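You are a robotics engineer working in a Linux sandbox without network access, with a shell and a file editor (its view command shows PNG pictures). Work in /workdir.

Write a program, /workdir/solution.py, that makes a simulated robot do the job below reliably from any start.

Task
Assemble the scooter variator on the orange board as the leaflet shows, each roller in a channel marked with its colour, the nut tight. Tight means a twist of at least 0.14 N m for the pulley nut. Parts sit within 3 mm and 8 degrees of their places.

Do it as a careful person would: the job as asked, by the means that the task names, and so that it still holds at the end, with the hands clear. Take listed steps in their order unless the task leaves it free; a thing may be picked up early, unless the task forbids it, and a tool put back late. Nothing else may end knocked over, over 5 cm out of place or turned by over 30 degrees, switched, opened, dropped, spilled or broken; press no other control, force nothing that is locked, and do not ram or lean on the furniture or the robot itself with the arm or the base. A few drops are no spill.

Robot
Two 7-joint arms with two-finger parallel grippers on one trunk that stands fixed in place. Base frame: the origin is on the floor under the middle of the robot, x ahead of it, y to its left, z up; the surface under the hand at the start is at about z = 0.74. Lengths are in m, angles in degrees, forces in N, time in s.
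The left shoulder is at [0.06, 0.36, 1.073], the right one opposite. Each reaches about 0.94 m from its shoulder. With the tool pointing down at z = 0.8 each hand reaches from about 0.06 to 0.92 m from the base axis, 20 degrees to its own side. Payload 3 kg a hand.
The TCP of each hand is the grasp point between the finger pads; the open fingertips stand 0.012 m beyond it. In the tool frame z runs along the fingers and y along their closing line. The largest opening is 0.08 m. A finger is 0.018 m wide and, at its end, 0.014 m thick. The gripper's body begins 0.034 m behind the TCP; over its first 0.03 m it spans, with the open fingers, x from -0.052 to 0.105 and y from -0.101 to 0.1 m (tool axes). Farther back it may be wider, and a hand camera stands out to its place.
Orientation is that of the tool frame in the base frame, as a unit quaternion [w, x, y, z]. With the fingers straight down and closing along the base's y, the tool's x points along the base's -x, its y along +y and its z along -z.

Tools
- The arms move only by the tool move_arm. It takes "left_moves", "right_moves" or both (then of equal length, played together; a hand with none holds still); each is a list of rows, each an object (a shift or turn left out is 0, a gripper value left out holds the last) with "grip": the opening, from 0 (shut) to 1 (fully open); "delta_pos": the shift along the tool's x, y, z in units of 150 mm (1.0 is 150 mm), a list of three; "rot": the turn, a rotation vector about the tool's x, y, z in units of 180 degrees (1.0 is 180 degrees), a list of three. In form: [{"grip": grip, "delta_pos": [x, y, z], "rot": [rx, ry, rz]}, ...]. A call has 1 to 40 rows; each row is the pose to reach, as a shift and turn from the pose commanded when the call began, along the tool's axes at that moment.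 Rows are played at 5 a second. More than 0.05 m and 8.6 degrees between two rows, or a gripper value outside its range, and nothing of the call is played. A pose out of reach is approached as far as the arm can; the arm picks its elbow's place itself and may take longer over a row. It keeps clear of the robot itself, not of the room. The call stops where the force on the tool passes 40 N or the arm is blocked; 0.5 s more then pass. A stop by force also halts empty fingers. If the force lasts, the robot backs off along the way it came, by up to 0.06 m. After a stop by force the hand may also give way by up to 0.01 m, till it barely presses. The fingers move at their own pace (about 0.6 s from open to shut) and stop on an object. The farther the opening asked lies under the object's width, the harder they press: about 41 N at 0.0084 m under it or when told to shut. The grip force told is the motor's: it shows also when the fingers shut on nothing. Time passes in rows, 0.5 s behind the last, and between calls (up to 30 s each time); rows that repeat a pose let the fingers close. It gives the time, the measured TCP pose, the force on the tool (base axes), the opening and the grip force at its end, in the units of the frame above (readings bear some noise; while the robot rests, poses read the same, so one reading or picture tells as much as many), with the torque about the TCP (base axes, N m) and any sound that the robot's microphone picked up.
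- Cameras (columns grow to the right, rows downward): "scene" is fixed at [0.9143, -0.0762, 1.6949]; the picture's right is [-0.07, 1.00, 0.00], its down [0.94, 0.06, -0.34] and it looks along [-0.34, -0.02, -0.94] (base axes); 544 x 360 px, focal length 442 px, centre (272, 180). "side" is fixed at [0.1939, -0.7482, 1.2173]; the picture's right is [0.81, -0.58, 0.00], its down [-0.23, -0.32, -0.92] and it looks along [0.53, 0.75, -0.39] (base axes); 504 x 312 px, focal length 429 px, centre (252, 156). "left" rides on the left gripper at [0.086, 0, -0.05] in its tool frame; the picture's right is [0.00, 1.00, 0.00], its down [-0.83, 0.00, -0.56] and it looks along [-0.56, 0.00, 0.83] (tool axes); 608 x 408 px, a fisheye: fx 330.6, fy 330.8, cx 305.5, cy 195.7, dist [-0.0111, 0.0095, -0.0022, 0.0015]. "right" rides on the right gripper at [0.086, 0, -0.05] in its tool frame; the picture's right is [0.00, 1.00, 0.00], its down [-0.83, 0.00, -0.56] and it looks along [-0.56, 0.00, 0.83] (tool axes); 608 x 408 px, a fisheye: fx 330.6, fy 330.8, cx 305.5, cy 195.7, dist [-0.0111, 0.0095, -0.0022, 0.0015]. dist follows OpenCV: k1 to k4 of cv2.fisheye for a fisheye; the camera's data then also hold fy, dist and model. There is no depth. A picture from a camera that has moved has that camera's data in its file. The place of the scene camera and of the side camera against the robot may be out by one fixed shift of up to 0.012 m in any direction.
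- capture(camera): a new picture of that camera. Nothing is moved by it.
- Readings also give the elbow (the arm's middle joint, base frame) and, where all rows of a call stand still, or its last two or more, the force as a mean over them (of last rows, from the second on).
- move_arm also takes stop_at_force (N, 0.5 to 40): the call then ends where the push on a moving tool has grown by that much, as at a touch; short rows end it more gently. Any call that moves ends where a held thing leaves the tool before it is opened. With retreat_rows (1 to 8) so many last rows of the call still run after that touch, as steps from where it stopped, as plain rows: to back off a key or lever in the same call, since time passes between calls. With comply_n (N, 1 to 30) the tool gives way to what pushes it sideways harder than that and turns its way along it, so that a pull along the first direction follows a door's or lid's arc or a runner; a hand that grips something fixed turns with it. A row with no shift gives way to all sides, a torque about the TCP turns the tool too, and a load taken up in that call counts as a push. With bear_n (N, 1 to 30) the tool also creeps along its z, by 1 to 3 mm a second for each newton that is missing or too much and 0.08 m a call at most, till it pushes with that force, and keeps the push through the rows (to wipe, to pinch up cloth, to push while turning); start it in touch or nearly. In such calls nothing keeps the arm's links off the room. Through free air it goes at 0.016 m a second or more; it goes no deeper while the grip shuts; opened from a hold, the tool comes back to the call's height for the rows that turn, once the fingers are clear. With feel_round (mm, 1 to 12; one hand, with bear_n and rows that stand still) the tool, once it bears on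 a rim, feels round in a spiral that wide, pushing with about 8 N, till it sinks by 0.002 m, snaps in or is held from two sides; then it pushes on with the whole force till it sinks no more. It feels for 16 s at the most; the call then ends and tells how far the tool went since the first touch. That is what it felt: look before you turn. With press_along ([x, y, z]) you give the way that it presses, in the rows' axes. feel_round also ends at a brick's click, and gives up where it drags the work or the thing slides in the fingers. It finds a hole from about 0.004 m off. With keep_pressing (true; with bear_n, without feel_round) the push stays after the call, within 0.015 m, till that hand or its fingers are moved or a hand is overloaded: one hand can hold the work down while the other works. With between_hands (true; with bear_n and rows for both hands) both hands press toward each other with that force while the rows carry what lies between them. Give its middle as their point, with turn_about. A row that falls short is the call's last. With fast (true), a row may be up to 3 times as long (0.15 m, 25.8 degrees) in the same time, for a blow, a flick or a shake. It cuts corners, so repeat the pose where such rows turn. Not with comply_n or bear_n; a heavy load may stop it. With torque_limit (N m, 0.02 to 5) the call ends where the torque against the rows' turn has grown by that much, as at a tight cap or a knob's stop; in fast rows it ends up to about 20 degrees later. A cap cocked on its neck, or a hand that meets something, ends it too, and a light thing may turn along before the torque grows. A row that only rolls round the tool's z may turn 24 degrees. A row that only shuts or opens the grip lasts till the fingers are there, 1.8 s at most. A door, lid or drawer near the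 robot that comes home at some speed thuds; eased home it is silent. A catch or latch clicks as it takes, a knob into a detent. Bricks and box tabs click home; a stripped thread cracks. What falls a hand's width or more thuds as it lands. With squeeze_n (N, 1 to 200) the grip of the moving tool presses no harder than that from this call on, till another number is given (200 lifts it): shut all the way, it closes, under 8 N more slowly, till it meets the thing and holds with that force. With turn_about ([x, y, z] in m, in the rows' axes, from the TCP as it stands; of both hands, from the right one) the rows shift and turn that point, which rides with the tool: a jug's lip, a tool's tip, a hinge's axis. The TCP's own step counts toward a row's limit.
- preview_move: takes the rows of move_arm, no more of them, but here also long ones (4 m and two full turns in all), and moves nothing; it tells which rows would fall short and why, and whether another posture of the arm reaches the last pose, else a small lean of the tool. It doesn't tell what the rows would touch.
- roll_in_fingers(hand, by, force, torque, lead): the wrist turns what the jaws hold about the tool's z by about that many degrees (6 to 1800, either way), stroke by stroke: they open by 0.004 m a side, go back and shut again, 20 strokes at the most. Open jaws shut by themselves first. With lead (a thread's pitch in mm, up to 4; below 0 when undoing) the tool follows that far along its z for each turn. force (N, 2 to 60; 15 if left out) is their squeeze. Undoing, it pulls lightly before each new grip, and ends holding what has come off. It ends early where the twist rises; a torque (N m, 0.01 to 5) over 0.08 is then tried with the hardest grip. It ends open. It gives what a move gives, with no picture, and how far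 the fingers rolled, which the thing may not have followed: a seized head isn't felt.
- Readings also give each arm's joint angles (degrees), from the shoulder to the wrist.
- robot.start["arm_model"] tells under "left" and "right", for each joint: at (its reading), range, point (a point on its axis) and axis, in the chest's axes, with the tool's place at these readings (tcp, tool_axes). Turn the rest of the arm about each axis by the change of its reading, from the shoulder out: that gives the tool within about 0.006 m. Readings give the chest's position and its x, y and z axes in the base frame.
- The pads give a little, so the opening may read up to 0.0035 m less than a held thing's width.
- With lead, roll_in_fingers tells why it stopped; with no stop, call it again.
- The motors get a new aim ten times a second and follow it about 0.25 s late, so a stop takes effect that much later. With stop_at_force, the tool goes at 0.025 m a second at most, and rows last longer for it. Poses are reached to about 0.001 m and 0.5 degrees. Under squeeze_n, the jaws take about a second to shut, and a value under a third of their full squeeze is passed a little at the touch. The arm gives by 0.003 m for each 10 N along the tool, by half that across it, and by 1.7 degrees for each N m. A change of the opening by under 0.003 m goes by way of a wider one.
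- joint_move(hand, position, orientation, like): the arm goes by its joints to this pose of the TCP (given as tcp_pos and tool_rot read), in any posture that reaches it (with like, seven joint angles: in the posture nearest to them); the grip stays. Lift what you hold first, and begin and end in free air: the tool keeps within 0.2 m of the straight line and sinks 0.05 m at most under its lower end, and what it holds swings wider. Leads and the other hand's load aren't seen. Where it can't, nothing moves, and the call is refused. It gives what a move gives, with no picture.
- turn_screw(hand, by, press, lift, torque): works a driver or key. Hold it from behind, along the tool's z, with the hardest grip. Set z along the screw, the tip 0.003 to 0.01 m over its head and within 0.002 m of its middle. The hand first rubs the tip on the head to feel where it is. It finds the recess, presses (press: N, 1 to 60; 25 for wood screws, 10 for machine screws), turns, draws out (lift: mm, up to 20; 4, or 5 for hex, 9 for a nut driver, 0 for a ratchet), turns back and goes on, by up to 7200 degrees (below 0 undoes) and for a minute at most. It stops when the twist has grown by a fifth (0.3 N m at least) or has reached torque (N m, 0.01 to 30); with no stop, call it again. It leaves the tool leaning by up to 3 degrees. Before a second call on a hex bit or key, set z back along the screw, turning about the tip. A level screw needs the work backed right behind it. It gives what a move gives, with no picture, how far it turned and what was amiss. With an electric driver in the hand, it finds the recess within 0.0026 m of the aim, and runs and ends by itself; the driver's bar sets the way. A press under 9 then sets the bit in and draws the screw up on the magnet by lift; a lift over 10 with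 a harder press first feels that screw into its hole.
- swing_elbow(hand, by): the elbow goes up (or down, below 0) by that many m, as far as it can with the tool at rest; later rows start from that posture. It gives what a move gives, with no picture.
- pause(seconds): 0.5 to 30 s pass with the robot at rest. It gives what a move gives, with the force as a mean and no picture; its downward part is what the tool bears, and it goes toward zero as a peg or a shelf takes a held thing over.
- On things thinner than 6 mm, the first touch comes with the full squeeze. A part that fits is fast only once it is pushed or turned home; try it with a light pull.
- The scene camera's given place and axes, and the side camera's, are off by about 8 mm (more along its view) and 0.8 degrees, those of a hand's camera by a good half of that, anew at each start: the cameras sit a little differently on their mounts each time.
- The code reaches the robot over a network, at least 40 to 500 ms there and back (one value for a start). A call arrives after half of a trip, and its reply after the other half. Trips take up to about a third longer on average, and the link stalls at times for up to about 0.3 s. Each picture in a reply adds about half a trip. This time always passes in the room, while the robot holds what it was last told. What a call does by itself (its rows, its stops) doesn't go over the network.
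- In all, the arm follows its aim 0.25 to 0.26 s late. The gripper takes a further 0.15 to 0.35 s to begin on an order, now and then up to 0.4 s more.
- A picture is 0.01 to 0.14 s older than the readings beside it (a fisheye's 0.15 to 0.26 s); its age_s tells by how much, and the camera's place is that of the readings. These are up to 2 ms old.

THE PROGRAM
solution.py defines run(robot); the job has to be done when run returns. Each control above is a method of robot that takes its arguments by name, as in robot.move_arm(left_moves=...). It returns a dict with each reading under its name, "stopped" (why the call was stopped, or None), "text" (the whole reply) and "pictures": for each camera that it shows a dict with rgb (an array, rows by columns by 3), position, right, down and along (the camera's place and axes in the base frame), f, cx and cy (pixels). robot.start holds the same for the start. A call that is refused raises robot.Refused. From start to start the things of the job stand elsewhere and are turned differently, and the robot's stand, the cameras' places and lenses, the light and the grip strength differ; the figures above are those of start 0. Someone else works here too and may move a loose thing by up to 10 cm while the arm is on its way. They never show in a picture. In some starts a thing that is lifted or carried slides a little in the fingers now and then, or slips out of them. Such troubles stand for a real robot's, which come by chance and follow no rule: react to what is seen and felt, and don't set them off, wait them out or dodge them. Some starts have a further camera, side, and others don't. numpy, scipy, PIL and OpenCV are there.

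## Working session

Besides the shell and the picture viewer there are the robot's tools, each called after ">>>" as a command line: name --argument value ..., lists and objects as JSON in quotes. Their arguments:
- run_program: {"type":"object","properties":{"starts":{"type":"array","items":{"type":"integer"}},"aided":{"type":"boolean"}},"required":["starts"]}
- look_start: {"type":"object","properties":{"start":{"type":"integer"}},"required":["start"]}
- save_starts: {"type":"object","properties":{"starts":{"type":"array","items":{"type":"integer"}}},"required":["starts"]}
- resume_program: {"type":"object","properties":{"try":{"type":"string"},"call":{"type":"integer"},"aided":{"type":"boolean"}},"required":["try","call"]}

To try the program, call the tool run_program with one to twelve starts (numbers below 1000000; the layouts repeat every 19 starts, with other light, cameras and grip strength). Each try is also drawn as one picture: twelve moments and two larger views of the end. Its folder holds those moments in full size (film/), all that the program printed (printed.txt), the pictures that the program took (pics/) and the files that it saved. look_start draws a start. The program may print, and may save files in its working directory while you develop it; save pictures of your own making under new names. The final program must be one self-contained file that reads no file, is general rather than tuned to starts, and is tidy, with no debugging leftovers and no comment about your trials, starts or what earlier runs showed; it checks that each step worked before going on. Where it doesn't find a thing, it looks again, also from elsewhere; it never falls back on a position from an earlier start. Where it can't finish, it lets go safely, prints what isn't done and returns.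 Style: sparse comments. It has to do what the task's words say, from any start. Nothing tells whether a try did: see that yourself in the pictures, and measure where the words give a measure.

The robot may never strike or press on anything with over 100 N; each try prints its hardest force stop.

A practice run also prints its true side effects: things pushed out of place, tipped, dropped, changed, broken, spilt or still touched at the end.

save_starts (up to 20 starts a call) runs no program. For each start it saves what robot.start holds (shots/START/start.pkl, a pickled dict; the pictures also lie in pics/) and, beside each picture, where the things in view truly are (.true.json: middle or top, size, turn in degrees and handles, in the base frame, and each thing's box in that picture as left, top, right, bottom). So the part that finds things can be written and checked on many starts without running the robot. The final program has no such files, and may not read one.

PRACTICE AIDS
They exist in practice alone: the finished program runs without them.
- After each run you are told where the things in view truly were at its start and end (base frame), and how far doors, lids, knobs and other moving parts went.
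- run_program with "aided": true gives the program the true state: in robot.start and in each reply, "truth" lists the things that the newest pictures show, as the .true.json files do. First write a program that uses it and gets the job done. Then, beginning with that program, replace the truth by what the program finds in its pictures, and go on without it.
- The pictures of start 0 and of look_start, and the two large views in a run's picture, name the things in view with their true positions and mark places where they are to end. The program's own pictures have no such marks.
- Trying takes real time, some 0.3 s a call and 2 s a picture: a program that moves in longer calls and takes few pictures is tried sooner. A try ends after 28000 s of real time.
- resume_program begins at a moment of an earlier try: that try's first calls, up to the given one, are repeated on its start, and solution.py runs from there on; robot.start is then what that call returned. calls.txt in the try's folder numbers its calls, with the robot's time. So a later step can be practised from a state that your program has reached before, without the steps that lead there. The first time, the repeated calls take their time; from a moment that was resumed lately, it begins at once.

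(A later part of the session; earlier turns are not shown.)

```bash
cd /workdir; cat dev/src/4_arm.py dev/src/3_room.py dev/src/6_finding.py
```

```text
# ---------------------------------------------------------------- arms

DOWN = np.diag([-1.0, 1.0, -1.0])
OPEN = 0.08
UPPER_ARM, FOREARM, LONGEST_STRETCH = 0.3266, 0.3928, 0.708
FOREARM_AXIS = ((0, -0.02), (0, 0.05), (0, 0.1), (0.06, 0.09), (0.12, 0.07), (0.18, 0.02), (0.24, 0))
WIDEST_TWIST = 140


class Trouble(Exception):
    """A step didn't go as planned and may be tried again; place is where things need another look."""

    def __init__(self, message, place=None):
        super().__init__(message)
        self.place = place


class Stuck(Exception):
    """The job can't go on."""


def attitude(yaw, tilt=0):
    """The fingers point down; a positive tilt raises the camera's side of the hand."""
    return turn(Z, yaw) @ DOWN @ turn(Y, tilt)


def lean(poses):
    return angle(poses[..., :3, 2], -Z)


def from_quaternion(q):
    w, v = q[0], np.array(q[1:], float)
    return rotation(unit(v) * 2 * np.arctan2(np.linalg.norm(v), w))


def between(a, b, share):
    spin = rotation_vector(b[:3, :3] @ a[:3, :3].T)
    return frame(rotation(spin * share) @ a[:3, :3], a[:3, 3] + (b - a)[:3, 3] * share)


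def steps_between(a, b, length):
    """Poses from a to b, one for each row; the rows are short where they sink toward the things on the table."""
    sinking = min(a[2, 3], TABLE + 0.17) - b[2, 3]
    if sinking > MM and a[2, 3] > TABLE + 0.19:
        middle = between(a, b, 1 - sinking / (a - b)[2, 3])
        return steps_between(a, middle, length) + steps_between(middle, b, length)
    n = max(1, int(np.ceil(max(distance(a, b) / length, twist_between(a, b) / 8, sinking / 0.008) - 1e-3)))
    return [between(a, b, s) for s in np.arange(1, n + 1) / n]


class Arm:
    def __init__(self, robot, side):
        self.robot, self.side = robot, side
        self.sign = 1 if side == "left" else -1
        self.reading = robot.start
        first_joint = np.array(robot.start["arm_model"][side]["point"][0])
        self.shoulder = robot.start["chest position"] + first_joint @ np.array(robot.start["chest axes"])
        self.rest = frame(DOWN, (0.44, self.sign * 0.48, 1.07))
        self.mount = NOMINAL_MOUNT.copy()
        self.calibrated = False
        self.aim = self.pose
        self.load = None
        self.regrip = False
        self.failures = []

    @property
    def pose(self):
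        return frame(from_quaternion(self.reading[self.side + "_tool_rot"]), self.reading[self.side + "_tcp_pos"])

    @property
    def gap(self):
        return self.reading[self.side + "_finger_gap"]

    @property
    def cramped(self):
        """Whether the elbow has wandered far from its place over the arm."""
        return abs(self.reading[self.side + "_joint angles"][2]) > 35

    def straighten(self):
        try:
            self.reading = self.robot.joint_move(hand=self.side, position=self.rest[:3, 3].tolist(),
                                                 orientation=[0, 0, 1, 0], like=[-17, -25, 0, 145, 0, 60, 0])
        except self.robot.Refused:
            self.reading = self.robot.swing_elbow(hand=self.side, by=0.3)
        self.aim = self.pose

    def mind_elbow(self, target, terrain):
        """Where the forearm will be low over something, raises the elbow to where it is reckoned to be."""
        if self.headroom(target, terrain) < 0.07:
            self.call("swing_elbow", hand=self.side, by=0.15)

    def heading(self, places):
        return np.degrees(np.arctan2(places[..., 1] - self.shoulder[1], places[..., 0] - self.shoulder[0]))

    def twist(self, poses):
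        """How far the wrist is turned from the middle of its range."""
        yaw = np.degrees(np.arctan2(-poses[..., 1, 0] - poses[..., 0, 1], poses[..., 1, 1] - poses[..., 0, 0]))
        return (yaw - self.heading(poses[..., :3, 3]) + 45 * self.sign + 180) % 360 - 180

    def twisted(self, place, twist, axis=-Z):
        return frame(swing(-Z, axis) @ attitude(self.heading(place) + twist - 45 * self.sign), place)

    def posture(self, poses):
        """With the elbow over the arm: the wrist's place from the shoulder, the forearm's line, and the wrist's hinge."""
        z = poses[..., :3, 2]
        offset = poses[..., :3, 3] - 0.207 * z - self.shoulder
        hinge = unit(np.cross(Z, offset))
        for _ in range(3):
            centre = offset - 0.088 * unit(np.cross(z, hinge))
            stretch = np.linalg.norm(centre, axis=-1, keepdims=True)
            cosine = (stretch ** 2 + FOREARM ** 2 - UPPER_ARM ** 2) / (2 * stretch * FOREARM)
            dip = np.arccos(np.clip(cosine, -1, 1)) + 0.21
            side = unit(np.cross(Z, centre))
            forearm = (np.cos(dip) * centre + np.sin(dip) * np.cross(side, centre)) / stretch
            hinge = unit(np.cross(forearm, z))
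            hinge *= np.sign(dot(hinge, side))[..., None]
        return centre, forearm, hinge

    def wrist(self, poses):
        """How far the wrist is from the shoulder, and its three joints' angles."""
        x, z = poses[..., :3, 0], poses[..., :3, 2]
        centre, forearm, hinge = self.posture(poses)
        return (np.linalg.norm(centre, axis=-1), bearing(unit(np.cross(Z, centre)), hinge, forearm),
                bearing(forearm, z, hinge), (bearing(np.cross(hinge, z), x, -z) + 45 * self.sign + 180) % 360 - 180)

    def headroom(self, poses, terrain):
        """How far the wrist and the forearm, which bulges toward the other arm, could sink before they met something."""
        centre, forearm, hinge = self.posture(poses)
        points = np.array([self.shoulder + centre - back * forearm - self.sign * aside * hinge for back, aside in FOREARM_AXIS])
        return (points[..., 2] - terrain.under(points, 35)).min(0) - 0.055

    def strain(self, poses):
        """A cost for each pose that grows toward the arm's limits, and is infinite beyond them."""
        stretch, roll, bend, twist = self.wrist(poses)
        roll, twist = np.abs(roll), np.maximum(np.abs(twist), np.abs(self.twist(poses)) - 15)
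        cost = (lean(poses) / 25) ** 2 + np.maximum(stretch - 0.67, 0) / 0.02 + np.maximum(twist - 110, 0) / 30
        cost += np.maximum(15 - bend, 0) / 15 + np.maximum(roll - 35, 0) / 20
        for failed in self.failures:
            cost += 8 * np.exp(-(((poses - failed)[..., :3, :] / (0.5, 0.5, 0.5, 0.07)) ** 2).sum((-1, -2)))
        beyond = (stretch > LONGEST_STRETCH) | (stretch < 0.25) | (twist > WIDEST_TWIST) | (bend < -18) | (roll > 70)
        return np.where(beyond, np.inf, cost)

    def sweep(self, start, end):
        """Poses from start to end, turning the way that the wrist can go."""
        twists = self.twist(np.array([start, end]))
        n = int(max(distance(start, end) / 0.03, abs(twists[1] - twists[0]) / 7, angle(start[:3, 2], end[:3, 2]) / 7)) + 1
        blends = [start + (end - start) * s for s in np.arange(n + 1) / n]
        return [self.twisted(T[:3, 3], twist, T[:3, 2]) for T, twist in zip(blends, np.linspace(*twists, n + 1))]

    def rows(self, poses):
        local = [inverse(self.aim) @ pose for pose in poses]
        return [{"delta_pos": (T[:3, 3] / 0.15).tolist(), "rot": (rotation_vector(T[:3, :3]) / np.pi).tolist()}
                for T in local]

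    def call(self, control, **arguments):
        try:
            self.reading = getattr(self.robot, control)(**arguments)
        except self.robot.Refused as refusal:
            raise Trouble(f"the {self.side} arm refused a move: {refusal}")
        if self.load and self.gap < 4 * MM:
            name, self.load, self.aim = self.load.kind.name, None, self.pose
            raise Trouble(f"the {name} slipped out of the fingers", self.aim[:3, 3])
        return self.reading["stopped"]

    def follow(self, poses, step=0.045, gap=None, settle=0, **options):
        """Goes through the poses, and returns why it was stopped, if it was."""
        path = [p for a, b in zip([self.aim] + poses, poses) for p in steps_between(a, b, step)]
        path += path[-1:] * settle
        while path:
            count = next((k for k, p in enumerate(path[:40]) if twist_between(p, self.aim) > 160), 40)
            batch, path = path[:count], path[count:]
            rows = self.rows(batch)
            if gap is not None:
                rows = [dict(row, grip=float(np.clip(gap / OPEN, 0, 1))) for row in rows]
            stopped = self.call("move_arm", **{self.side + "_moves": rows}, **options)
            here, there = self.pose, batch[-1]
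            self.aim = frame((there if twist_between(here, there) < 0.8 else here)[:3, :3],
                             (here if stopped or distance(here, there) > 2.5 * MM else there)[:3, 3])
            if stopped or not options and (distance(here, there) > 0.01 or twist_between(here, there) > 3):
                return stopped or "out of reach"
        return None

    def go(self, poses, **options):
        stopped = self.follow(poses, **options)
        if stopped:
            self.failures.append(poses[-1])
            raise Trouble(f"the {self.side} arm was stopped: {stopped}", None if stopped == "out of reach" else self.aim[:3, 3])

    def slide(self, by, **options):
        return self.follow([shifted(self.aim, by)], **options)

    def align(self, target, within):
        """Creeps onto the target, till the error along each of its axes is within so many mm."""
        for gain in (1, 0.7, 0.6, 0.6, 0.5, 0.5, 0.5, 0.5):
            here = self.pose
            shift = (target - here)[:3, 3]
            spin = rotation_vector(target[:3, :3] @ here[:3, :3].T)
            if (np.abs(shift @ target[:3, :3]) < np.array(within) * MM).all() and np.linalg.norm(spin) < 0.006:
                return
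            self.go([frame(rotation(spin * gain) @ self.aim[:3, :3], self.aim[:3, 3] + shift * gain)], stop_at_force=8)
        if distance(self.pose, target) > 2.5 * MM or twist_between(self.pose, target) > 1.5:
            self.failures.append(target)
            raise Trouble(f"the {self.side} arm doesn't get to its place")

    def grip(self, gap):
        self.follow([self.aim], gap=gap, settle=2)

    def roll(self, degrees, lead, torque):
        """Turns the nut between the fingers; returns how far they rolled and whether it got tight."""
        stopped = self.call("roll_in_fingers", hand=self.side, by=degrees, lead=float(lead), force=20, torque=torque)
        self.aim = self.pose
        return self.reading.get("fingers rolled", 0), "torque asked" in str(stopped)

    def look(self):
        self.call("pause", seconds=0.5)
        picture = self.robot.capture(camera=self.side)["pictures"][self.side]
        return View(picture, self.pose, self.gap, self.mount)


# ---------------------------------------------------------------- room

FLOOR_PLAN = Sheet((0.1, -0.8), (1.2, 0.8), 1 * MM)
HAND = [Box((-22, 22), (-101, 101), (-60, -34)), Box((-32, 32), (-103, 103), (-150, -60)),
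        Box((-52, -32), (-19, 19), (-85, -45)), Box((32, 105), (-15, 15), (-100, -45)), Tube(0, 65, -280, -110)]
HAND_CLOUD = np.vstack([solid.cloud(step * MM) for solid, step in zip(HAND, (8, 12, 8, 8, 16))])
NEAR_HAND = np.vstack([solid.cloud(0.012) for solid in HAND[:4] + fingers(0.025).solids[2::3]] + [HAND[4].cloud(0.03)])
PADS = np.vstack([Box((-9, 9), (s * 0.01, s * 14), (-7, 12)).cloud(5 * MM) for s in (1, -1)])


@lru_cache(maxsize=None)
def finger_cloud(gap_mm):
    return np.vstack([solid.cloud(2.5 * MM) for solid in fingers(gap_mm * MM).solids])


def cells(points):
    index = np.round((points[..., :2] - FLOOR_PLAN.low) / FLOOR_PLAN.step).astype(np.int32)
    return np.clip(index[..., 0], 0, FLOOR_PLAN.shape[0] - 1), np.clip(index[..., 1], 0, FLOOR_PLAN.shape[1] - 1)


class Terrain:
    """The height of whatever stands on the table. With a floor, the hand also keeps over things not yet seen."""

    def __init__(self, ground, bodies, floor=0.0):
        self.heights, self.floor = ground.copy(), floor
        for body in bodies:
            points = apply(body.pose, body.shape.cloud)
            np.maximum.at(self.heights, cells(points), points[:, 2].astype(np.float32))
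        self.widened = {}

    def under(self, points, margin):
        """The highest thing within margin (mm) of each point."""
        if margin not in self.widened:
            size = 2 * margin + 1
            outline = cv2.MORPH_ELLIPSE if 1 < margin < 6 else cv2.MORPH_RECT
            self.widened[margin] = cv2.dilate(self.heights, cv2.getStructuringElement(outline, (size, size)))
        return self.widened[margin][cells(points)]

    def room(self, points, margin):
        return (points[:, 2] - self.under(points, margin)).min()

    def clearance(self, tool, gap, margin, load=None):
        """How far the hand, with what it holds, could sink before it met something."""
        tips, body = apply(tool, finger_cloud(round(gap / MM))), apply(tool, HAND_CLOUD)
        rooms = [self.room(tips, margin), self.room(body, margin + 5) - 4 * MM, tips[:, 2].min() - self.floor]
        if load is not None:
            rooms.append(self.room(apply(tool @ load.pose, load.shape.sparse_cloud), margin + 1))
        return min(rooms)

    def shades(self, place, eye):
        """Whether something stands between the place and the eye."""
        start = np.append(place[:2], max(place[2] + 8 * MM, self.under(place, 3) - 8 * MM))
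        ray = start + unit(eye - start) * np.arange(0.015, np.linalg.norm(eye - start), 0.002)[:, None]
        return self.room(ray, 3) < 0


class Space:
    """The distance from the terrain of any point near a place; it is negative inside."""

    def __init__(self, terrain, place):
        self.step, self.low = 2.5 * MM, np.array([*place[:2] - 0.17, TABLE - 0.011])
        xs, ys, zs = (low + np.arange(n) * self.step for low, n in zip(self.low, (137, 137, 90)))
        solid = terrain.under(grid(xs, ys), 0).reshape(len(xs), len(ys), 1) > zs
        self.field = (ndimage.distance_transform_edt(~solid) - ndimage.distance_transform_edt(solid) + solid - 0.5) * self.step

    def room(self, clouds):
        return np.array([ndimage.map_coordinates(self.field, ((cloud - self.low) / self.step).T, order=1, mode="nearest").min()
                         for cloud in clouds])


def stereo_points(left, right):
    """The points that two views from side by side show."""
    across = unit(right.eye - left.eye)
    down = unit(np.cross(left.camera[:3, 2], across))
    focal, widest = 220, 112
    v, u = np.mgrid[-180:200, -330 - widest:330]
    rays = np.dstack([u / focal, v / focal, np.ones(u.shape)]) @ np.array([across, down, np.cross(across, down)])
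    images, masks = [], []
    for view in (left, right):
        uv = view.pixels(rays @ view.camera[:3, :3])
        images.append(view.sample(uv, cv2.GaussianBlur(view.rgb, (0, 0), 0.8)))
        masks.append(cv2.erode(view.sample(uv, view.mask()), np.ones((9, 9))) > 250)
    matcher = cv2.StereoSGBM_create(16, widest - 16, 5, P1=600, P2=4800, disp12MaxDiff=1, uniquenessRatio=12,
                                    speckleWindowSize=300, speckleRange=1, mode=cv2.STEREO_SGBM_MODE_HH)
    disparity = matcher.compute(*images) / 16
    match = np.clip(np.arange(u.shape[1]) - disparity.astype(int), 0, u.shape[1] - 1)
    good = (disparity > 17) & masks[0] & np.take_along_axis(masks[1], match, 1)
    return left.eye + rays[good] * (np.linalg.norm(right.eye - left.eye) * focal / disparity[good, None])


def background(pairs, pulley, leaflet=None):
    """The heights of the bulky things on the table, the pulley left out."""
    coarse = 4
    shape = -(-np.array(FLOOR_PLAN.shape) // coarse)
    heights = np.zeros(shape, np.float32)
    for pair in pairs:
        points = stereo_points(*pair)
        keep = (np.abs(points[:, 2] - TABLE - 0.14) < 0.16) & (np.linalg.norm(points - pair[0].eye, axis=1) < 0.55)
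        keep &= (np.linalg.norm(points[:, :2] - pulley[:2, 3], axis=1) > 0.085) | (points[:, 2] > pulley[2, 3] + 0.12)
        if leaflet is not None:
            behind, aside, _ = apply(inverse(leaflet), points).T
            keep &= (behind < -0.03) | (np.abs(aside) > 0.255)
        index, z = np.ravel_multi_index([i // coarse for i in cells(points[keep])], shape), points[keep, 2]
        count, total, squares = (np.bincount(index, w, shape.prod()).reshape(shape) for w in (None, z, z * z))
        top = (total + np.sqrt(np.abs(squares * count - total ** 2))) / np.maximum(count, 1)
        heights = np.maximum(heights, cv2.medianBlur((top * (count > 2)).astype(np.float32), 3))
    for operation, size in ((cv2.MORPH_CLOSE, 3), (cv2.MORPH_OPEN, 7), (cv2.MORPH_CLOSE, 7)):
        heights = cv2.morphologyEx(heights, operation, cv2.getStructuringElement(cv2.MORPH_ELLIPSE, (size, size)))
    heights[heights < TABLE + 0.032] = TABLE
    return np.kron(heights, np.ones((coarse, coarse), np.float32))[:FLOOR_PLAN.shape[0], :FLOOR_PLAN.shape[1]]


def off_board(board, points):
    """How far the points lie outside the board's outline."""
    return (np.abs(apply(inverse(board), points)[..., :2]) - np.array(BOARD_CORNERS[0]) * MM).max(-1)


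def fixtures(board, leaflet):
    """The heights of the table, the board and the leaflet."""
    points = grid(FLOOR_PLAN.xs, FLOOR_PLAN.ys, [TABLE])
    heights = np.where(off_board(board, points) < 0, BOARD_TOP, TABLE)
    if leaflet is not None:
        behind, aside, _ = apply(inverse(leaflet), points).T
        slope = np.minimum(behind / -leaflet[2, 0], 0.27) * (np.abs(aside) < 0.211) * (behind < 0.18)
        heights = np.maximum(heights, TABLE + slope)
    return heights.reshape(FLOOR_PLAN.shape).astype(np.float32)


# ---------------------------------------------------------------- finding

LIKELY, CERTAIN = 0.45, 0.58


@lru_cache(maxsize=None)
def orientations(kind, tilted):
    """The ways in which a part can lie flat, or if tilted, all its ways to lie."""
    step = min(np.degrees(3 * MM / kind.shape.radius), 15) * (1.5 if tilted else 1)
    faces = kind.faces
    if tilted:
        slopes = np.arange(step, 20 if kind is RAMP_PLATE else 180, step)
        faces = [turn(Z, yaw) @ turn(X, slope) @ -Z
                 for slope in slopes for yaw in np.arange(0, 360, step / np.sin(np.radians(slope)))]
    kept, alike = [], kind.symmetries[:, :3, :3]
    known = np.zeros((0, 9))
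    for face, yaw in product(faces, np.arange(0, 360, step)):
        R = turn(Z, yaw) @ (FLIP if face[2] > 0.999 else swing(face, -Z))
        if not kept or (known @ R.ravel()).max() < 1 + 2 * np.cos(np.radians(0.7 * step)):
            kept.append(R)
            known = np.vstack([known, (R @ alike).reshape(-1, 9)])
    return [frame(R, (0, 0, -(kind.shape.sparse_cloud @ R[2]).min())) for R in kept]


def identify(kind, place, views, others, tilted=False, heights=None):
    """The best fit of a part of that kind near the place, with its underside at one of the heights."""
    if heights is None:
        heights = TABLE + MM * np.array((0, 5, 10) if tilted else (0, 12, 21) if len(kind.faces) < 3 else (0, 12))
    poses = [shifted(pose, (*place[:2], heights[0])) for pose in orientations(kind, tilted)]
    shifts = level_shifts(0.024 if kind is DRIVE_SLEEVE else 0.015, 1.5 * MM, heights - heights[0])
    starts = scan(kind.shape, poses, shifts, views, others)
    fit = best_fit(kind.shape, starts, views, others, widths=(8, 6) * (kind is RAMP_PLATE) + (4, 2.5, 1.5, 1.5))
    if kind in (DRIVE_SLEEVE, RAMP_PLATE) and fit.quality < CERTAIN:
        fit = max(fit, refine(kind.shape, fit.pose, views, others, widths=(6, 4, 2.5, 1.5, 1.5)), key=lambda f: f.evidence)
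    return fit


def has_colour(kind, pose, views, others):
    points = apply(pose, kind.shape.sparse_cloud * 0.85)
    colours = np.vstack([view.colours(points)[view.sees(points, others)] for view in views] + [np.ones(3)])
    red, green, blue = (colours / (colours.sum(1, keepdims=True) + 1)).T
    shares = {"orange": 0.2, "blue": np.mean(blue > red + 0.08), "yellow": np.mean((green > blue + 0.17) & (green > 0.355)),
              "plain": np.mean((np.abs(blue - red) < 0.3) & (blue < red + 0.08)) / 2}
    return max(shares, key=shares.get) in kind.tints


def rests_on(support, shape, pose):
    core = apply(pose, shape.sparse_cloud * 0.75)
    sunk = np.mean(core[:, 2] < support.under(core, 1) - 3 * MM)
    return sunk < 0.1 and support.room(apply(pose, shape.sparse_cloud), 3) < 5 * MM


def cuts_into(part, pulley, bodies):
    """Whether the part would take up room that the pulley's drum or the bodies fill."""
    points = apply(part.pose, part.shape.cloud[::7])
    x, y, z = apply(inverse(pulley), points).T / MM
    r, off_channel = np.hypot(x, y), np.radians(np.degrees(np.arctan2(y, x)) % 60 - 30)
    floor = np.where(r * np.abs(np.sin(off_channel)) < 11.5, np.interp(r, (36, 62), (50, 70)), 60)
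    within = (15 < r) & (r < 64) & (z < floor - 1.5)
    for body in bodies:
        local = apply(inverse(body.pose), points)
        for solid in set(body.shape.solids) - {DRUM}:
            within |= solid.blocks(local, local + 1e-6, -1.2 * MM)
    return within.mean() > 0.06


def recognise(place, views, others, kinds, support=None, **options):
    """The part that fits best near the place, and how well it fits."""
    best, found, fits = Fit(np.eye(4)), None, {}
    for kind in kinds if views else ():
        if kind.shape not in fits:
            fits[kind.shape] = identify(kind, place, views, others, **options)
        fit = fits[kind.shape]
        if (fit.evidence > best.evidence and fit.count > 50 and has_colour(kind, fit.pose, views, others)
                and (support is None or rests_on(support, kind.shape, fit.pose))):
            best, found = fit, Part(kind, kind.tidy(fit.pose))
    return found, best.quality


def covers(parts, place):
    clouds = [np.vstack([apply(part.pose, part.shape.sparse_cloud), part.place]) for part in parts]
    return any(np.linalg.norm(cloud[:, :2] - place[:2], axis=1).min() < 7 * MM for cloud in clouds)


def sort_channels(pulley, views):
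    """The bearings of the channels, from the yellowest mark to the bluest."""
    marks = np.array([(pulley @ frame(turn(Z, yaw)) @ MARK)[:3, 3] for yaw in SIXTHS])
    blueness = []
    for view in views:
        colours = view.colours(marks)
        hidden = ~view.sees(marks + 0.5 * MM * Z, [Body(PULLEY, pulley)])
        blueness.append(np.ma.array((colours[:, 2] - colours[:, 0]) / (colours.sum(1) + 30), mask=hidden))
    return np.array(SIXTHS)[np.argsort(np.ma.median(np.ma.array(blueness), 0).filled(0))]


def find_board(views, others):
    sheet = Sheet(*WORKSPACE, 4 * MM)
    layers = []
    for view in views:
        uv, seen = sheet.pixels(view, BOARD_TOP, others)
        image = view.sample(uv).astype(np.float32)
        layers.append(np.ma.array((image[..., 0] - image[..., 1]) / (image.sum(2) + 30), mask=seen == 0))
    orange = np.ma.median(np.ma.array(layers), 0).filled(0).astype(np.float32)
    found = []
    for yaw in range(-24, 25, 3):
        u, v = (grid(*[np.arange(-90, 91) * sheet.step / MM] * 2, [0]) @ turn(Z, yaw)).T[:2].reshape(2, 181, 181)
        outside = np.maximum(np.abs(u) - BOARD_CORNERS[0][0], np.abs(v) - BOARD_CORNERS[0][1])
        match = cv2.filter2D(orange, -1, (-np.sign(outside) * (np.abs(outside) < 20)).astype(np.float32))
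        found += [(score, frame(turn(Z, yaw), (*xy, BOARD_TOP))) for xy, score in sheet.peaks(match, 0.1, 1)]
    start = max(found, key=lambda item: item[0])[1]
    return refine(BOARD, start, views, others, widths=(8, 5, 3, 2), spread=np.array([0.01, 0.01, 1e-4, 1e-4, 1e-4, 0.1]))


def find_leaflet(views, board, others):
    poses = [board @ frame(turn(Z, yaw) @ turn(Y, 30.3), (0.165, y, TABLE - BOARD_TOP))
             for y in span(-0.11, 0.11, 0.01) for yaw in (-3, 0, 3)]
    starts = scan(LEAFLET, poses, grid(span(-0.03, 0.03, 2 * MM), span(-4 * MM, 4 * MM, 2 * MM), [0]), views, others, keep=5)
    spread = np.array([0.01, 0.01, 1e-4, 1e-4, 0.003, 0.1])
    fit = best_fit(LEAFLET, starts, views, others, widths=(6, 4, 2.5, 1.5), spread=spread)
    return fit.pose if fit.quality > 0.4 else None


def spot(views, terrain, known, board, area, count):
    """The places where something small and unknown stands out in most views; the clearest, near the board, first."""
    sheet = Sheet(*area, 2 * MM)
    points = grid(sheet.xs, sheet.ys, [BOARD_TOP + 3 * MM])
    neutral = (np.indices(sheet.shape).sum(0) % 2 * 255).astype(np.uint8)[..., None]
    total, weights = 0, 5
    for view in views:
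        uv, seen = sheet.pixels(view, points[0, 2], known)
        image = view.sample(uv, cv2.GaussianBlur(view.rgb, (0, 0), 0.7))
        usual = cv2.medianBlur(np.where(seen[..., None], image, neutral), 31).astype(np.float32)
        change = np.log(image + np.float32(15)) - np.log(usual + 15)
        light = change.mean(2)
        contrast = np.hypot(np.linalg.norm(change - light[..., None], axis=2), 0.4 * light)
        rays = view.eye - points
        for height in (0.05, 0.065, 0.085, 0.11):
            passing = points + rays * height / rays[:, 2:]
            seen *= (terrain.under(passing, 1) < passing[:, 2] - 0.012).reshape(sheet.shape)
        weight = seen / np.linalg.norm(rays, axis=1).reshape(sheet.shape) ** 4
        total += weight * np.sqrt(cv2.GaussianBlur(np.minimum(contrast, 0.6) * seen, (0, 0), 2.5))
        weights += weight
    prior = np.interp(terrain.under(points, 1) - TABLE, (0.025, 0.03, 0.065, 0.07), (1, 0.6, 0.6, 0))
    prior *= np.interp(off_board(board, points), (0.08, 0.22), (1, 0.5))
    salience = (total / weights * prior.reshape(sheet.shape)).astype(np.float32)
    return [np.append(xy, points[0, 2]) for xy, _ in sheet.peaks(salience, 0.01, count)]
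```

>>> run_program --starts '[115,116,117,118,120,122]' --aided true

```text
start 115: the program ran to its end; ended at 1514 s after 635 calls; force stops 0; side effects: none; picture: runs/026_start115/film.png
truly, at the start (base frame, m): variator pulley middle [0.731, -0.062, 0.804], turned 47.0 degrees; yellow roller middle [0.611, 0.189, 0.763], turned -178.0 degrees; blue roller middle [0.681, 0.191, 0.763], turned -178.0 degrees; yellow roller middle [0.613, 0.131, 0.763], turned -178.0 degrees; blue roller middle [0.683, 0.133, 0.763], turned -178.0 degrees; yellow roller middle [0.616, 0.073, 0.763], turned -178.0 degrees; blue roller middle [0.685, 0.075, 0.763], turned -178.0 degrees; slide guide middle [0.51, 0.16, 0.747], turned 63.0 degrees; slide guide middle [0.66, 0.283, 0.747], turned 51.0 degrees; slide guide middle [0.649, 0.069, 0.759], turned 162.0 degrees; drive sleeve middle [0.588, -0.069, 0.774], turned -97.0 degrees; ramp plate middle [0.741, -0.227, 0.767], turned -88.0 degrees; thick washer middle [0.611, -0.247, 0.762], turned -88.0 degrees; pulley nut middle [0.543, -0.386, 0.745], turned -103.0 degrees; orange job board middle [0.69, -0.054, 0.753], turned -88.0 degrees; orange t-shirt middle [0.808, 0.347, 0.784]
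truly, at the end (base frame, m): variator pulley middle [0.731, -0.062, 0.804], turned 47.0 degrees; yellow roller middle [0.701, -0.056, 0.813], turned 167.0 degrees; blue roller middle [0.71, -0.085, 0.814], turned 47.0 degrees; yellow roller middle [0.74, -0.092, 0.813], turned -73.0 degrees; blue roller middle [0.762, -0.069, 0.813], turned -13.0 degrees; yellow roller middle [0.753, -0.039, 0.813], turned 47.0 degrees; blue roller middle [0.722, -0.032, 0.814], turned 107.0 degrees; slide guide middle [0.51, 0.16, 0.747], turned 63.0 degrees; slide guide middle [0.66, 0.283, 0.747], turned 51.0 degrees; slide guide middle [0.649, 0.069, 0.759], turned 162.0 degrees; drive sleeve middle [0.588, -0.069, 0.774], turned -97.0 degrees; ramp plate middle [0.741, -0.227, 0.767], turned -88.0 degrees; thick washer middle [0.612, -0.247, 0.762], turned -88.0 degrees; pulley nut middle [0.543, -0.386, 0.745], turned -103.0 degrees; spark plug carton middle [0.565, -0.58, 0.751], turned -90.0 degrees; folded orange t-shirt middle [0.484, 0.691, 0.769], turned -89.0 degrees
the yellow roller slipped out of the fingers; trying again
the yellow roller slipped out of the fingers; trying again
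the blue roller slipped out of the fingers; trying again
the blue roller slipped out of the fingers; trying again
the blue roller slipped out of the fingers; trying again
the blue roller slipped out of the fingers; trying again
the blue roller slipped out of the fingers; trying again
the blue roller slipped out of the fingers; trying again
the blue roller wasn't between the fingers; trying again
the blue roller wasn't between the fingers; trying again
the left arm was stopped: out of reach; trying again
the left arm was stopped: out of reach; trying again
not finished (DEV DONE); not fitted: {'drive sleeve': 1, 'slide guide': 3, 'ramp plate': 1, 'washer': 1, 'nut': 1}

start 116: the program ran to its end; ended at 1889 s after 727 calls; force stops 0; side effects: none; picture: runs/026_start116/film.png
truly, at the start (base frame, m): variator pulley middle [0.648, 0.056, 0.804], turned 137.0 degrees; yellow roller middle [0.56, 0.29, 0.763], turned -180.0 degrees; blue roller middle [0.63, 0.29, 0.763], turned -180.0 degrees; yellow roller middle [0.56, 0.232, 0.763], turned -180.0 degrees; blue roller middle [0.63, 0.232, 0.763], turned -180.0 degrees; yellow roller middle [0.56, 0.174, 0.763], turned -180.0 degrees; blue roller middle [0.63, 0.174, 0.763], turned -180.0 degrees; slide guide middle [0.532, 0.134, 0.759], turned 9.0 degrees; slide guide middle [0.538, 0.353, 0.747], turned 89.0 degrees; slide guide middle [0.673, 0.174, 0.759], turned -56.0 degrees; drive sleeve middle [0.453, 0.178, 0.762], turned 116.0 degrees; ramp plate middle [0.675, -0.13, 0.767], turned -90.0 degrees; thick washer middle [0.545, -0.145, 0.762], turned -90.0 degrees; pulley nut middle [0.592, -0.127, 0.757], turned -88.0 degrees; orange t-shirt middle [0.758, 0.448, 0.784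]; variator leaflet middle [0.912, 0.012, 0.873], turned -91.0 degrees
truly, at the end (base frame, m): variator pulley middle [0.648, 0.056, 0.804], turned 137.0 degrees; yellow roller middle [0.626, 0.077, 0.814], turned 137.0 degrees; blue roller middle [0.617, 0.045, 0.817], turned 171.0 degrees; yellow roller middle [0.642, 0.025, 0.814], turned -103.0 degrees; blue roller middle [0.631, 0.232, 0.763], turned -180.0 degrees; yellow roller middle [0.678, 0.066, 0.814], turned 18.0 degrees; blue roller middle [0.631, 0.174, 0.763], turned -180.0 degrees; slide guide middle [0.532, 0.134, 0.759], turned 9.0 degrees; slide guide middle [0.538, 0.353, 0.747], turned 89.0 degrees; slide guide middle [0.673, 0.174, 0.759], turned -56.0 degrees; drive sleeve middle [0.453, 0.178, 0.762], turned 116.0 degrees; ramp plate middle [0.676, -0.13, 0.767], turned -90.0 degrees; thick washer middle [0.545, -0.145, 0.762], turned -90.0 degrees; pulley nut middle [0.592, -0.127, 0.757], turned -88.0 degrees; spark plug carton middle [0.515, -0.48, 0.751], turned -90.0 degrees; green flat box left side middle [0.459, -0.589, 0.741], turned to 0.0 degrees (shut 90.0, open 0.0)
truly, parts that move: green flat box left side turns from 90 (shut) to 0 (open) degrees: 0 at the start, 0 to 0 on the way, 0 at the end
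the yellow roller slipped out of the fingers; trying again
the yellow roller slipped out of the fingers; trying again
the blue roller slipped out of the fingers; trying again
the blue roller wasn't between the fingers; trying again
the blue roller wasn't between the fingers; trying again
the blue roller wasn't between the fingers; trying again
the blue roller wasn't between the fingers; trying again
the blue roller slipped out of the fingers; trying again
the blue roller slipped out of the fingers; trying again
the fingers met something beside the blue roller; trying again
the blue roller wasn't between the fingers; trying again
the blue roller wasn't between the fingers; trying again
the blue roller wasn't between the fingers; trying again
the fingers met something beside the blue roller; trying again
the blue roller wasn't between the fingers; trying again
the blue roller wasn't between the fingers; trying again
the blue roller wasn't between the fingers; trying again
the blue roller wasn't between the fingers; trying again
not finished (DEV CAP); not fitted: {'blue roller': 3, 'drive sleeve': 1, 'slide guide': 3, 'ramp plate': 1, 'washer': 1, 'nut': 1}

start 117: the program ran to its end; ended at 1957 s after 801 calls; force stops 2, the hardest at 43 N; side effects: none; picture: runs/026_start117/film.png
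truly, at the start (base frame, m): variator pulley middle [0.534, -0.104, 0.804], turned -18.0 degrees; yellow roller middle [0.56, 0.14, 0.763], turned -180.0 degrees; blue roller middle [0.63, 0.14, 0.763], turned 180.0 degrees; yellow roller middle [0.56, 0.082, 0.763], turned 180.0 degrees; blue roller middle [0.63, 0.082, 0.763], turned 180.0 degrees; yellow roller middle [0.56, 0.024, 0.763], turned 180.0 degrees; blue roller middle [0.63, 0.024, 0.763], turned 180.0 degrees; slide guide middle [0.472, 0.054, 0.747], turned 18.0 degrees; slide guide middle [0.486, 0.138, 0.747], turned 84.0 degrees; slide guide middle [0.753, -0.189, 0.759], turned -144.0 degrees; drive sleeve middle [0.675, -0.355, 0.774], turned 142.0 degrees; ramp plate middle [0.709, -0.085, 0.758], turned 76.0 degrees; thick washer middle [0.545, -0.295, 0.762], turned -90.0 degrees; pulley nut middle [0.541, -0.455, 0.745], turned 123.0 degrees; orange t-shirt middle [0.758, 0.297, 0.784]; orange job board middle [0.63, -0.105, 0.753], turned -90.0 degrees
truly, at the end (base frame, m): variator pulley middle [0.534, -0.103, 0.804], turned -18.0 degrees; yellow roller middle [0.511, -0.125, 0.814], turned -138.0 degrees; blue roller middle [0.541, -0.135, 0.813], turned 102.0 degrees; yellow roller middle [0.527, -0.072, 0.813], turned -78.0 degrees; blue roller middle [0.558, -0.082, 0.813], turned -138.0 degrees; yellow roller middle [0.564, -0.114, 0.814], turned -18.0 degrees; blue roller middle [0.505, -0.095, 0.818], turned -68.0 degrees; slide guide middle [0.472, 0.054, 0.747], turned 18.0 degrees; slide guide middle [0.486, 0.138, 0.747], turned 84.0 degrees; slide guide middle [0.753, -0.189, 0.759], turned -144.0 degrees; drive sleeve middle [0.675, -0.355, 0.774], turned 142.0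 degrees; ramp plate middle [0.683, -0.15, 0.758], turned 76.0 degrees; thick washer middle [0.545, -0.295, 0.762], turned -90.0 degrees; pulley nut middle [0.541, -0.455, 0.745], turned 123.0 degrees; folded orange t-shirt middle [0.434, 0.641, 0.769], turned -89.0 degrees; folded orange t-shirt middle [0.451, 0.646, 0.749], turned -91.0 degrees
the yellow roller slipped out of the fingers; trying again
the yellow roller slipped out of the fingers; trying again
the yellow roller slipped out of the fingers; trying again
the blue roller slipped out of the fingers; trying again
the blue roller wasn't between the fingers; trying again
the blue roller wasn't between the fingers; trying again
the blue roller wasn't between the fingers; trying again
the blue roller slipped out of the fingers; trying again
the blue roller slipped out of the fingers; trying again
the blue roller wasn't between the fingers; trying again
the blue roller slipped out of the fingers; trying again
the blue roller slipped out of the fingers; trying again
the blue roller slipped out of the fingers; trying again
the blue roller slipped out of the fingers; trying again
the blue roller wasn't between the fingers; trying again
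the blue roller wasn't between the fingers; trying again
not finished (a step keeps going wrong); not fitted: {'blue roller': 1, 'drive sleeve': 1, 'slide guide': 3, 'ramp plate': 1, 'washer': 1, 'nut': 1}

start 118: the program ran to its end; ended at 1444 s after 674 calls; force stops 1, the hardest at 40 N; side effects: none; picture: runs/026_start118/film.png
truly, at the start (base frame, m): variator pulley middle [0.743, 0.001, 0.804], turned 115.0 degrees; yellow roller middle [0.61, 0.29, 0.763], turned -180.0 degrees; blue roller middle [0.68, 0.29, 0.763], turned -180.0 degrees; yellow roller middle [0.61, 0.232, 0.763], turned -180.0 degrees; blue roller middle [0.68, 0.232, 0.763], turned -180.0 degrees; yellow roller middle [0.61, 0.174, 0.763], turned -180.0 degrees; blue roller middle [0.68, 0.174, 0.763], turned -180.0 degrees; slide guide middle [0.525, 0.087, 0.747], turned -130.0 degrees; slide guide middle [0.624, 0.104, 0.759], turned -149.0 degrees; slide guide middle [0.536, 0.317, 0.747], turned -89.0 degrees; drive sleeve middle [0.505, -0.18, 0.762], turned -157.0 degrees; ramp plate middle [0.732, -0.232, 0.758], turned 128.0 degrees; thick washer middle [0.595, -0.145, 0.762], turned -90.0 degrees; pulley nut middle [0.487, -0.09, 0.745], turned -107.0 degrees; orange job board middle [0.68, 0.045, 0.753], turned -90.0 degrees; spark plug carton middle [0.565, -0.48, 0.751], turned -90.0 degrees
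truly, at the end (base frame, m): variator pulley middle [0.743, 0.001, 0.804], turned 115.0 degrees; yellow roller middle [0.73, 0.028, 0.813], turned 117.0 degrees; blue roller middle [0.756, -0.028, 0.813], turned -65.0 degrees; yellow roller middle [0.774, -0.002, 0.813], turned -5.0 degrees; blue roller middle [0.713, 0.004, 0.814], turned -5.0 degrees; yellow roller middle [0.725, -0.024, 0.814], turned 54.0 degrees; blue roller middle [0.762, 0.027, 0.814], turned 55.0 degrees; slide guide middle [0.525, 0.087, 0.747], turned -130.0 degrees; slide guide middle [0.624, 0.104, 0.759], turned -149.0 degrees; slide guide middle [0.536, 0.317, 0.747], turned -89.0 degrees; drive sleeve middle [0.505, -0.18, 0.762], turned -157.0 degrees; ramp plate middle [0.732, -0.232, 0.758], turned 128.0 degrees; thick washer middle [0.595, -0.145, 0.762], turned -90.0 degrees; pulley nut middle [0.487, -0.09, 0.745], turned -107.0 degrees; spark plug carton middle [0.565, -0.48, 0.751], turned -90.0 degrees; green flat box left front ear middle [0.401, -0.589, 0.741], turned to -0.0 degrees (shut 90.0, open 0.0)
truly, parts that move: green flat box left front ear turns from 90 (shut) to 0 (open) degrees: -0 at the start, -0 to -0 on the way, -0 at the end
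the yellow roller slipped out of the fingers; trying again
the yellow roller slipped out of the fingers; trying again
the blue roller slipped out of the fingers; trying again
the blue roller slipped out of the fingers; trying again
the blue roller slipped out of the fingers; trying again
the blue roller slipped out of the fingers; trying again
the blue roller slipped out of the fingers; trying again
the blue roller slipped out of the fingers; trying again
the blue roller wasn't between the fingers; trying again
the blue roller wasn't between the fingers; trying again
the blue roller slipped out of the fingers; trying again
not finished (DEV DONE); not fitted: {'drive sleeve': 1, 'slide guide': 3, 'ramp plate': 1, 'washer': 1, 'nut': 1}

start 120: the program ran to its end; ended at 1967 s after 811 calls; force stops 1, the hardest at 40 N; side effects: none; picture: runs/026_start120/film.png
truly, at the start (base frame, m): variator pulley middle [0.741, -0.086, 0.804], turned -141.0 degrees; yellow roller middle [0.617, 0.199, 0.763], turned 179.0 degrees; blue roller middle [0.687, 0.198, 0.763], turned 179.0 degrees; yellow roller middle [0.617, 0.141, 0.763], turned 179.0 degrees; blue roller middle [0.687, 0.14, 0.763], turned 179.0 degrees; yellow roller middle [0.616, 0.083, 0.763], turned 179.0 degrees; blue roller middle [0.686, 0.082, 0.763], turned 179.0 degrees; slide guide middle [0.59, -0.007, 0.759], turned 90.0 degrees; slide guide middle [0.805, 0.232, 0.759], turned 65.0 degrees; slide guide middle [0.559, 0.034, 0.759], turned -109.0 degrees; drive sleeve middle [0.614, -0.381, 0.762], turned -86.0 degrees; ramp plate middle [0.736, -0.31, 0.758], turned -70.0 degrees; thick washer middle [0.597, -0.236, 0.762], turned -91.0 degrees; pulley nut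 middle [0.467, -0.265, 0.745], turned 88.0 degrees; orange job board middle [0.684, -0.047, 0.753], turned -91.0 degrees
truly, at the end (base frame, m): variator pulley middle [0.74, -0.086, 0.804], turned -141.0 degrees; yellow roller middle [0.717, -0.105, 0.814], turned 41.0 degrees; blue roller middle [0.687, 0.198, 0.763], turned 179.0 degrees; yellow roller middle [0.735, -0.055, 0.814], turned 100.0 degrees; blue roller middle [0.687, 0.14, 0.763], turned 179.0 degrees; yellow roller middle [0.769, -0.096, 0.814], turned 159.0 degrees; blue roller middle [0.746, -0.115, 0.818], turned 63.0 degrees; slide guide middle [0.589, -0.007, 0.759], turned 90.0 degrees; slide guide middle [0.805, 0.233, 0.759], turned 65.0 degrees; slide guide middle [0.559, 0.034, 0.759], turned -109.0 degrees; drive sleeve middle [0.614, -0.381, 0.762], turned -86.0 degrees; ramp plate middle [0.735, -0.31, 0.758], turned -70.0 degrees; thick washer middle [0.597, -0.236, 0.762], turned -91.0 degrees; pulley nut middle [0.467, -0.265, 0.745], turned 88.0 degrees; spark plug carton middle [0.565, -0.58, 0.751], turned -90.0 degrees; folded orange t-shirt middle [0.484, 0.691, 0.769], turned -89.0 degrees
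the yellow roller isn't seen in its seat; trying again
the yellow roller wasn't between the fingers; trying again
the yellow roller slipped out of the fingers; trying again
the yellow roller slipped out of the fingers; trying again
the blue roller slipped out of the fingers; trying again
the blue roller wasn't between the fingers; trying again
the blue roller slipped out of the fingers; trying again
the blue roller wasn't between the fingers; trying again
the blue roller wasn't between the fingers; trying again
the blue roller wasn't between the fingers; trying again
the blue roller wasn't between the fingers; trying again
the blue roller wasn't between the fingers; trying again
the blue roller slipped out of the fingers; trying again
the blue roller wasn't between the fingers; trying again
the blue roller wasn't between the fingers; trying again
the blue roller wasn't between the fingers; trying again
the blue roller wasn't between the fingers; trying again
the blue roller wasn't between the fingers; trying again
not finished (DEV CAP); not fitted: {'blue roller': 3, 'drive sleeve': 1, 'slide guide': 3, 'ramp plate': 1, 'washer': 1, 'nut': 1}

start 122: the program ran to its end; ended at 1672 s after 698 calls; force stops 0; side effects: none; picture: runs/026_start122/film.png
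truly, at the start (base frame, m): variator pulley middle [0.738, 0.084, 0.804], turned -79.0 degrees; yellow roller middle [0.61, 0.34, 0.763], turned -180.0 degrees; blue roller middle [0.68, 0.34, 0.763], turned -180.0 degrees; yellow roller middle [0.61, 0.282, 0.763], turned -180.0 degrees; blue roller middle [0.68, 0.282, 0.763], turned -180.0 degrees; yellow roller middle [0.61, 0.224, 0.763], turned -180.0 degrees; blue roller middle [0.68, 0.224, 0.763], turned -180.0 degrees; slide guide middle [0.784, 0.291, 0.759], turned -94.0 degrees; slide guide middle [0.831, 0.391, 0.747], turned -19.0 degrees; slide guide middle [0.548, 0.032, 0.759], turned -134.0 degrees; drive sleeve middle [0.517, -0.129, 0.762], turned 58.0 degrees; ramp plate middle [0.725, -0.08, 0.767], turned -90.0 degrees; thick washer middle [0.595, -0.095, 0.762], turned -90.0 degrees; pulley nut middle [0.573, 0.077, 0.757], turned 150.0 degrees; brake pad carton middle [0.635, -0.43, 0.751], turned -90.0 degrees
truly, at the end (base frame, m): variator pulley middle [0.738, 0.084, 0.804], turned -79.0 degrees; yellow roller middle [0.744, 0.054, 0.814], turned -79.0 degrees; blue roller middle [0.715, 0.065, 0.813], turned 40.0 degrees; yellow roller middle [0.71, 0.094, 0.813], turned 161.0 degrees; blue roller middle [0.768, 0.074, 0.814], turned 161.0 degrees; yellow roller middle [0.762, 0.105, 0.813], turned -138.0 degrees; blue roller middle [0.482, 0.121, 0.752], turned 95.0 degrees; slide guide middle [0.784, 0.291, 0.759], turned -94.0 degrees; slide guide middle [0.831, 0.391, 0.747], turned -19.0 degrees; slide guide middle [0.548, 0.032, 0.759], turned -134.0 degrees; drive sleeve middle [0.517, -0.129, 0.762], turned 58.0 degrees; ramp plate middle [0.726, -0.08, 0.767],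 turned -90.0 degrees; thick washer middle [0.595, -0.095, 0.762], turned -90.0 degrees; pulley nut middle [0.573, 0.077, 0.757], turned 150.0 degrees; green flat box left front ear middle [0.401, -0.539, 0.741], turned to -0.0 degrees (shut 90.0, open 0.0); green flat box left side middle [0.509, -0.539, 0.741], turned to 0.0 degrees (shut 90.0, open 0.0)
truly, parts that move: green flat box left front ear turns from 90 (shut) to 0 (open) degrees: -0 at the start, -0 to -0 on the way, -0 at the end; green flat box left side turns from 90 (shut) to 0 (open) degrees: 0 at the start, 0 to 0 on the way, 0 at the end
the yellow roller slipped out of the fingers; trying again
the yellow roller slipped out of the fingers; trying again
the blue roller slipped out of the fingers; trying again
the blue roller slipped out of the fingers; trying again
the blue roller slipped out of the fingers; trying again
the blue roller wasn't between the fingers; trying again
the blue roller wasn't between the fingers; trying again
the right arm was stopped: out of reach; trying again
the right arm was stopped: out of reach; trying again
the blue roller slipped out of the fingers; trying again
the blue roller slipped out of the fingers; trying again
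the blue roller wasn't between the fingers; trying again
the blue roller wasn't between the fingers; trying again
not finished (a step keeps going wrong); not fitted: {'blue roller': 1, 'drive sleeve': 1, 'slide guide': 3, 'ramp plate': 1, 'washer': 1, 'nut': 1}
```

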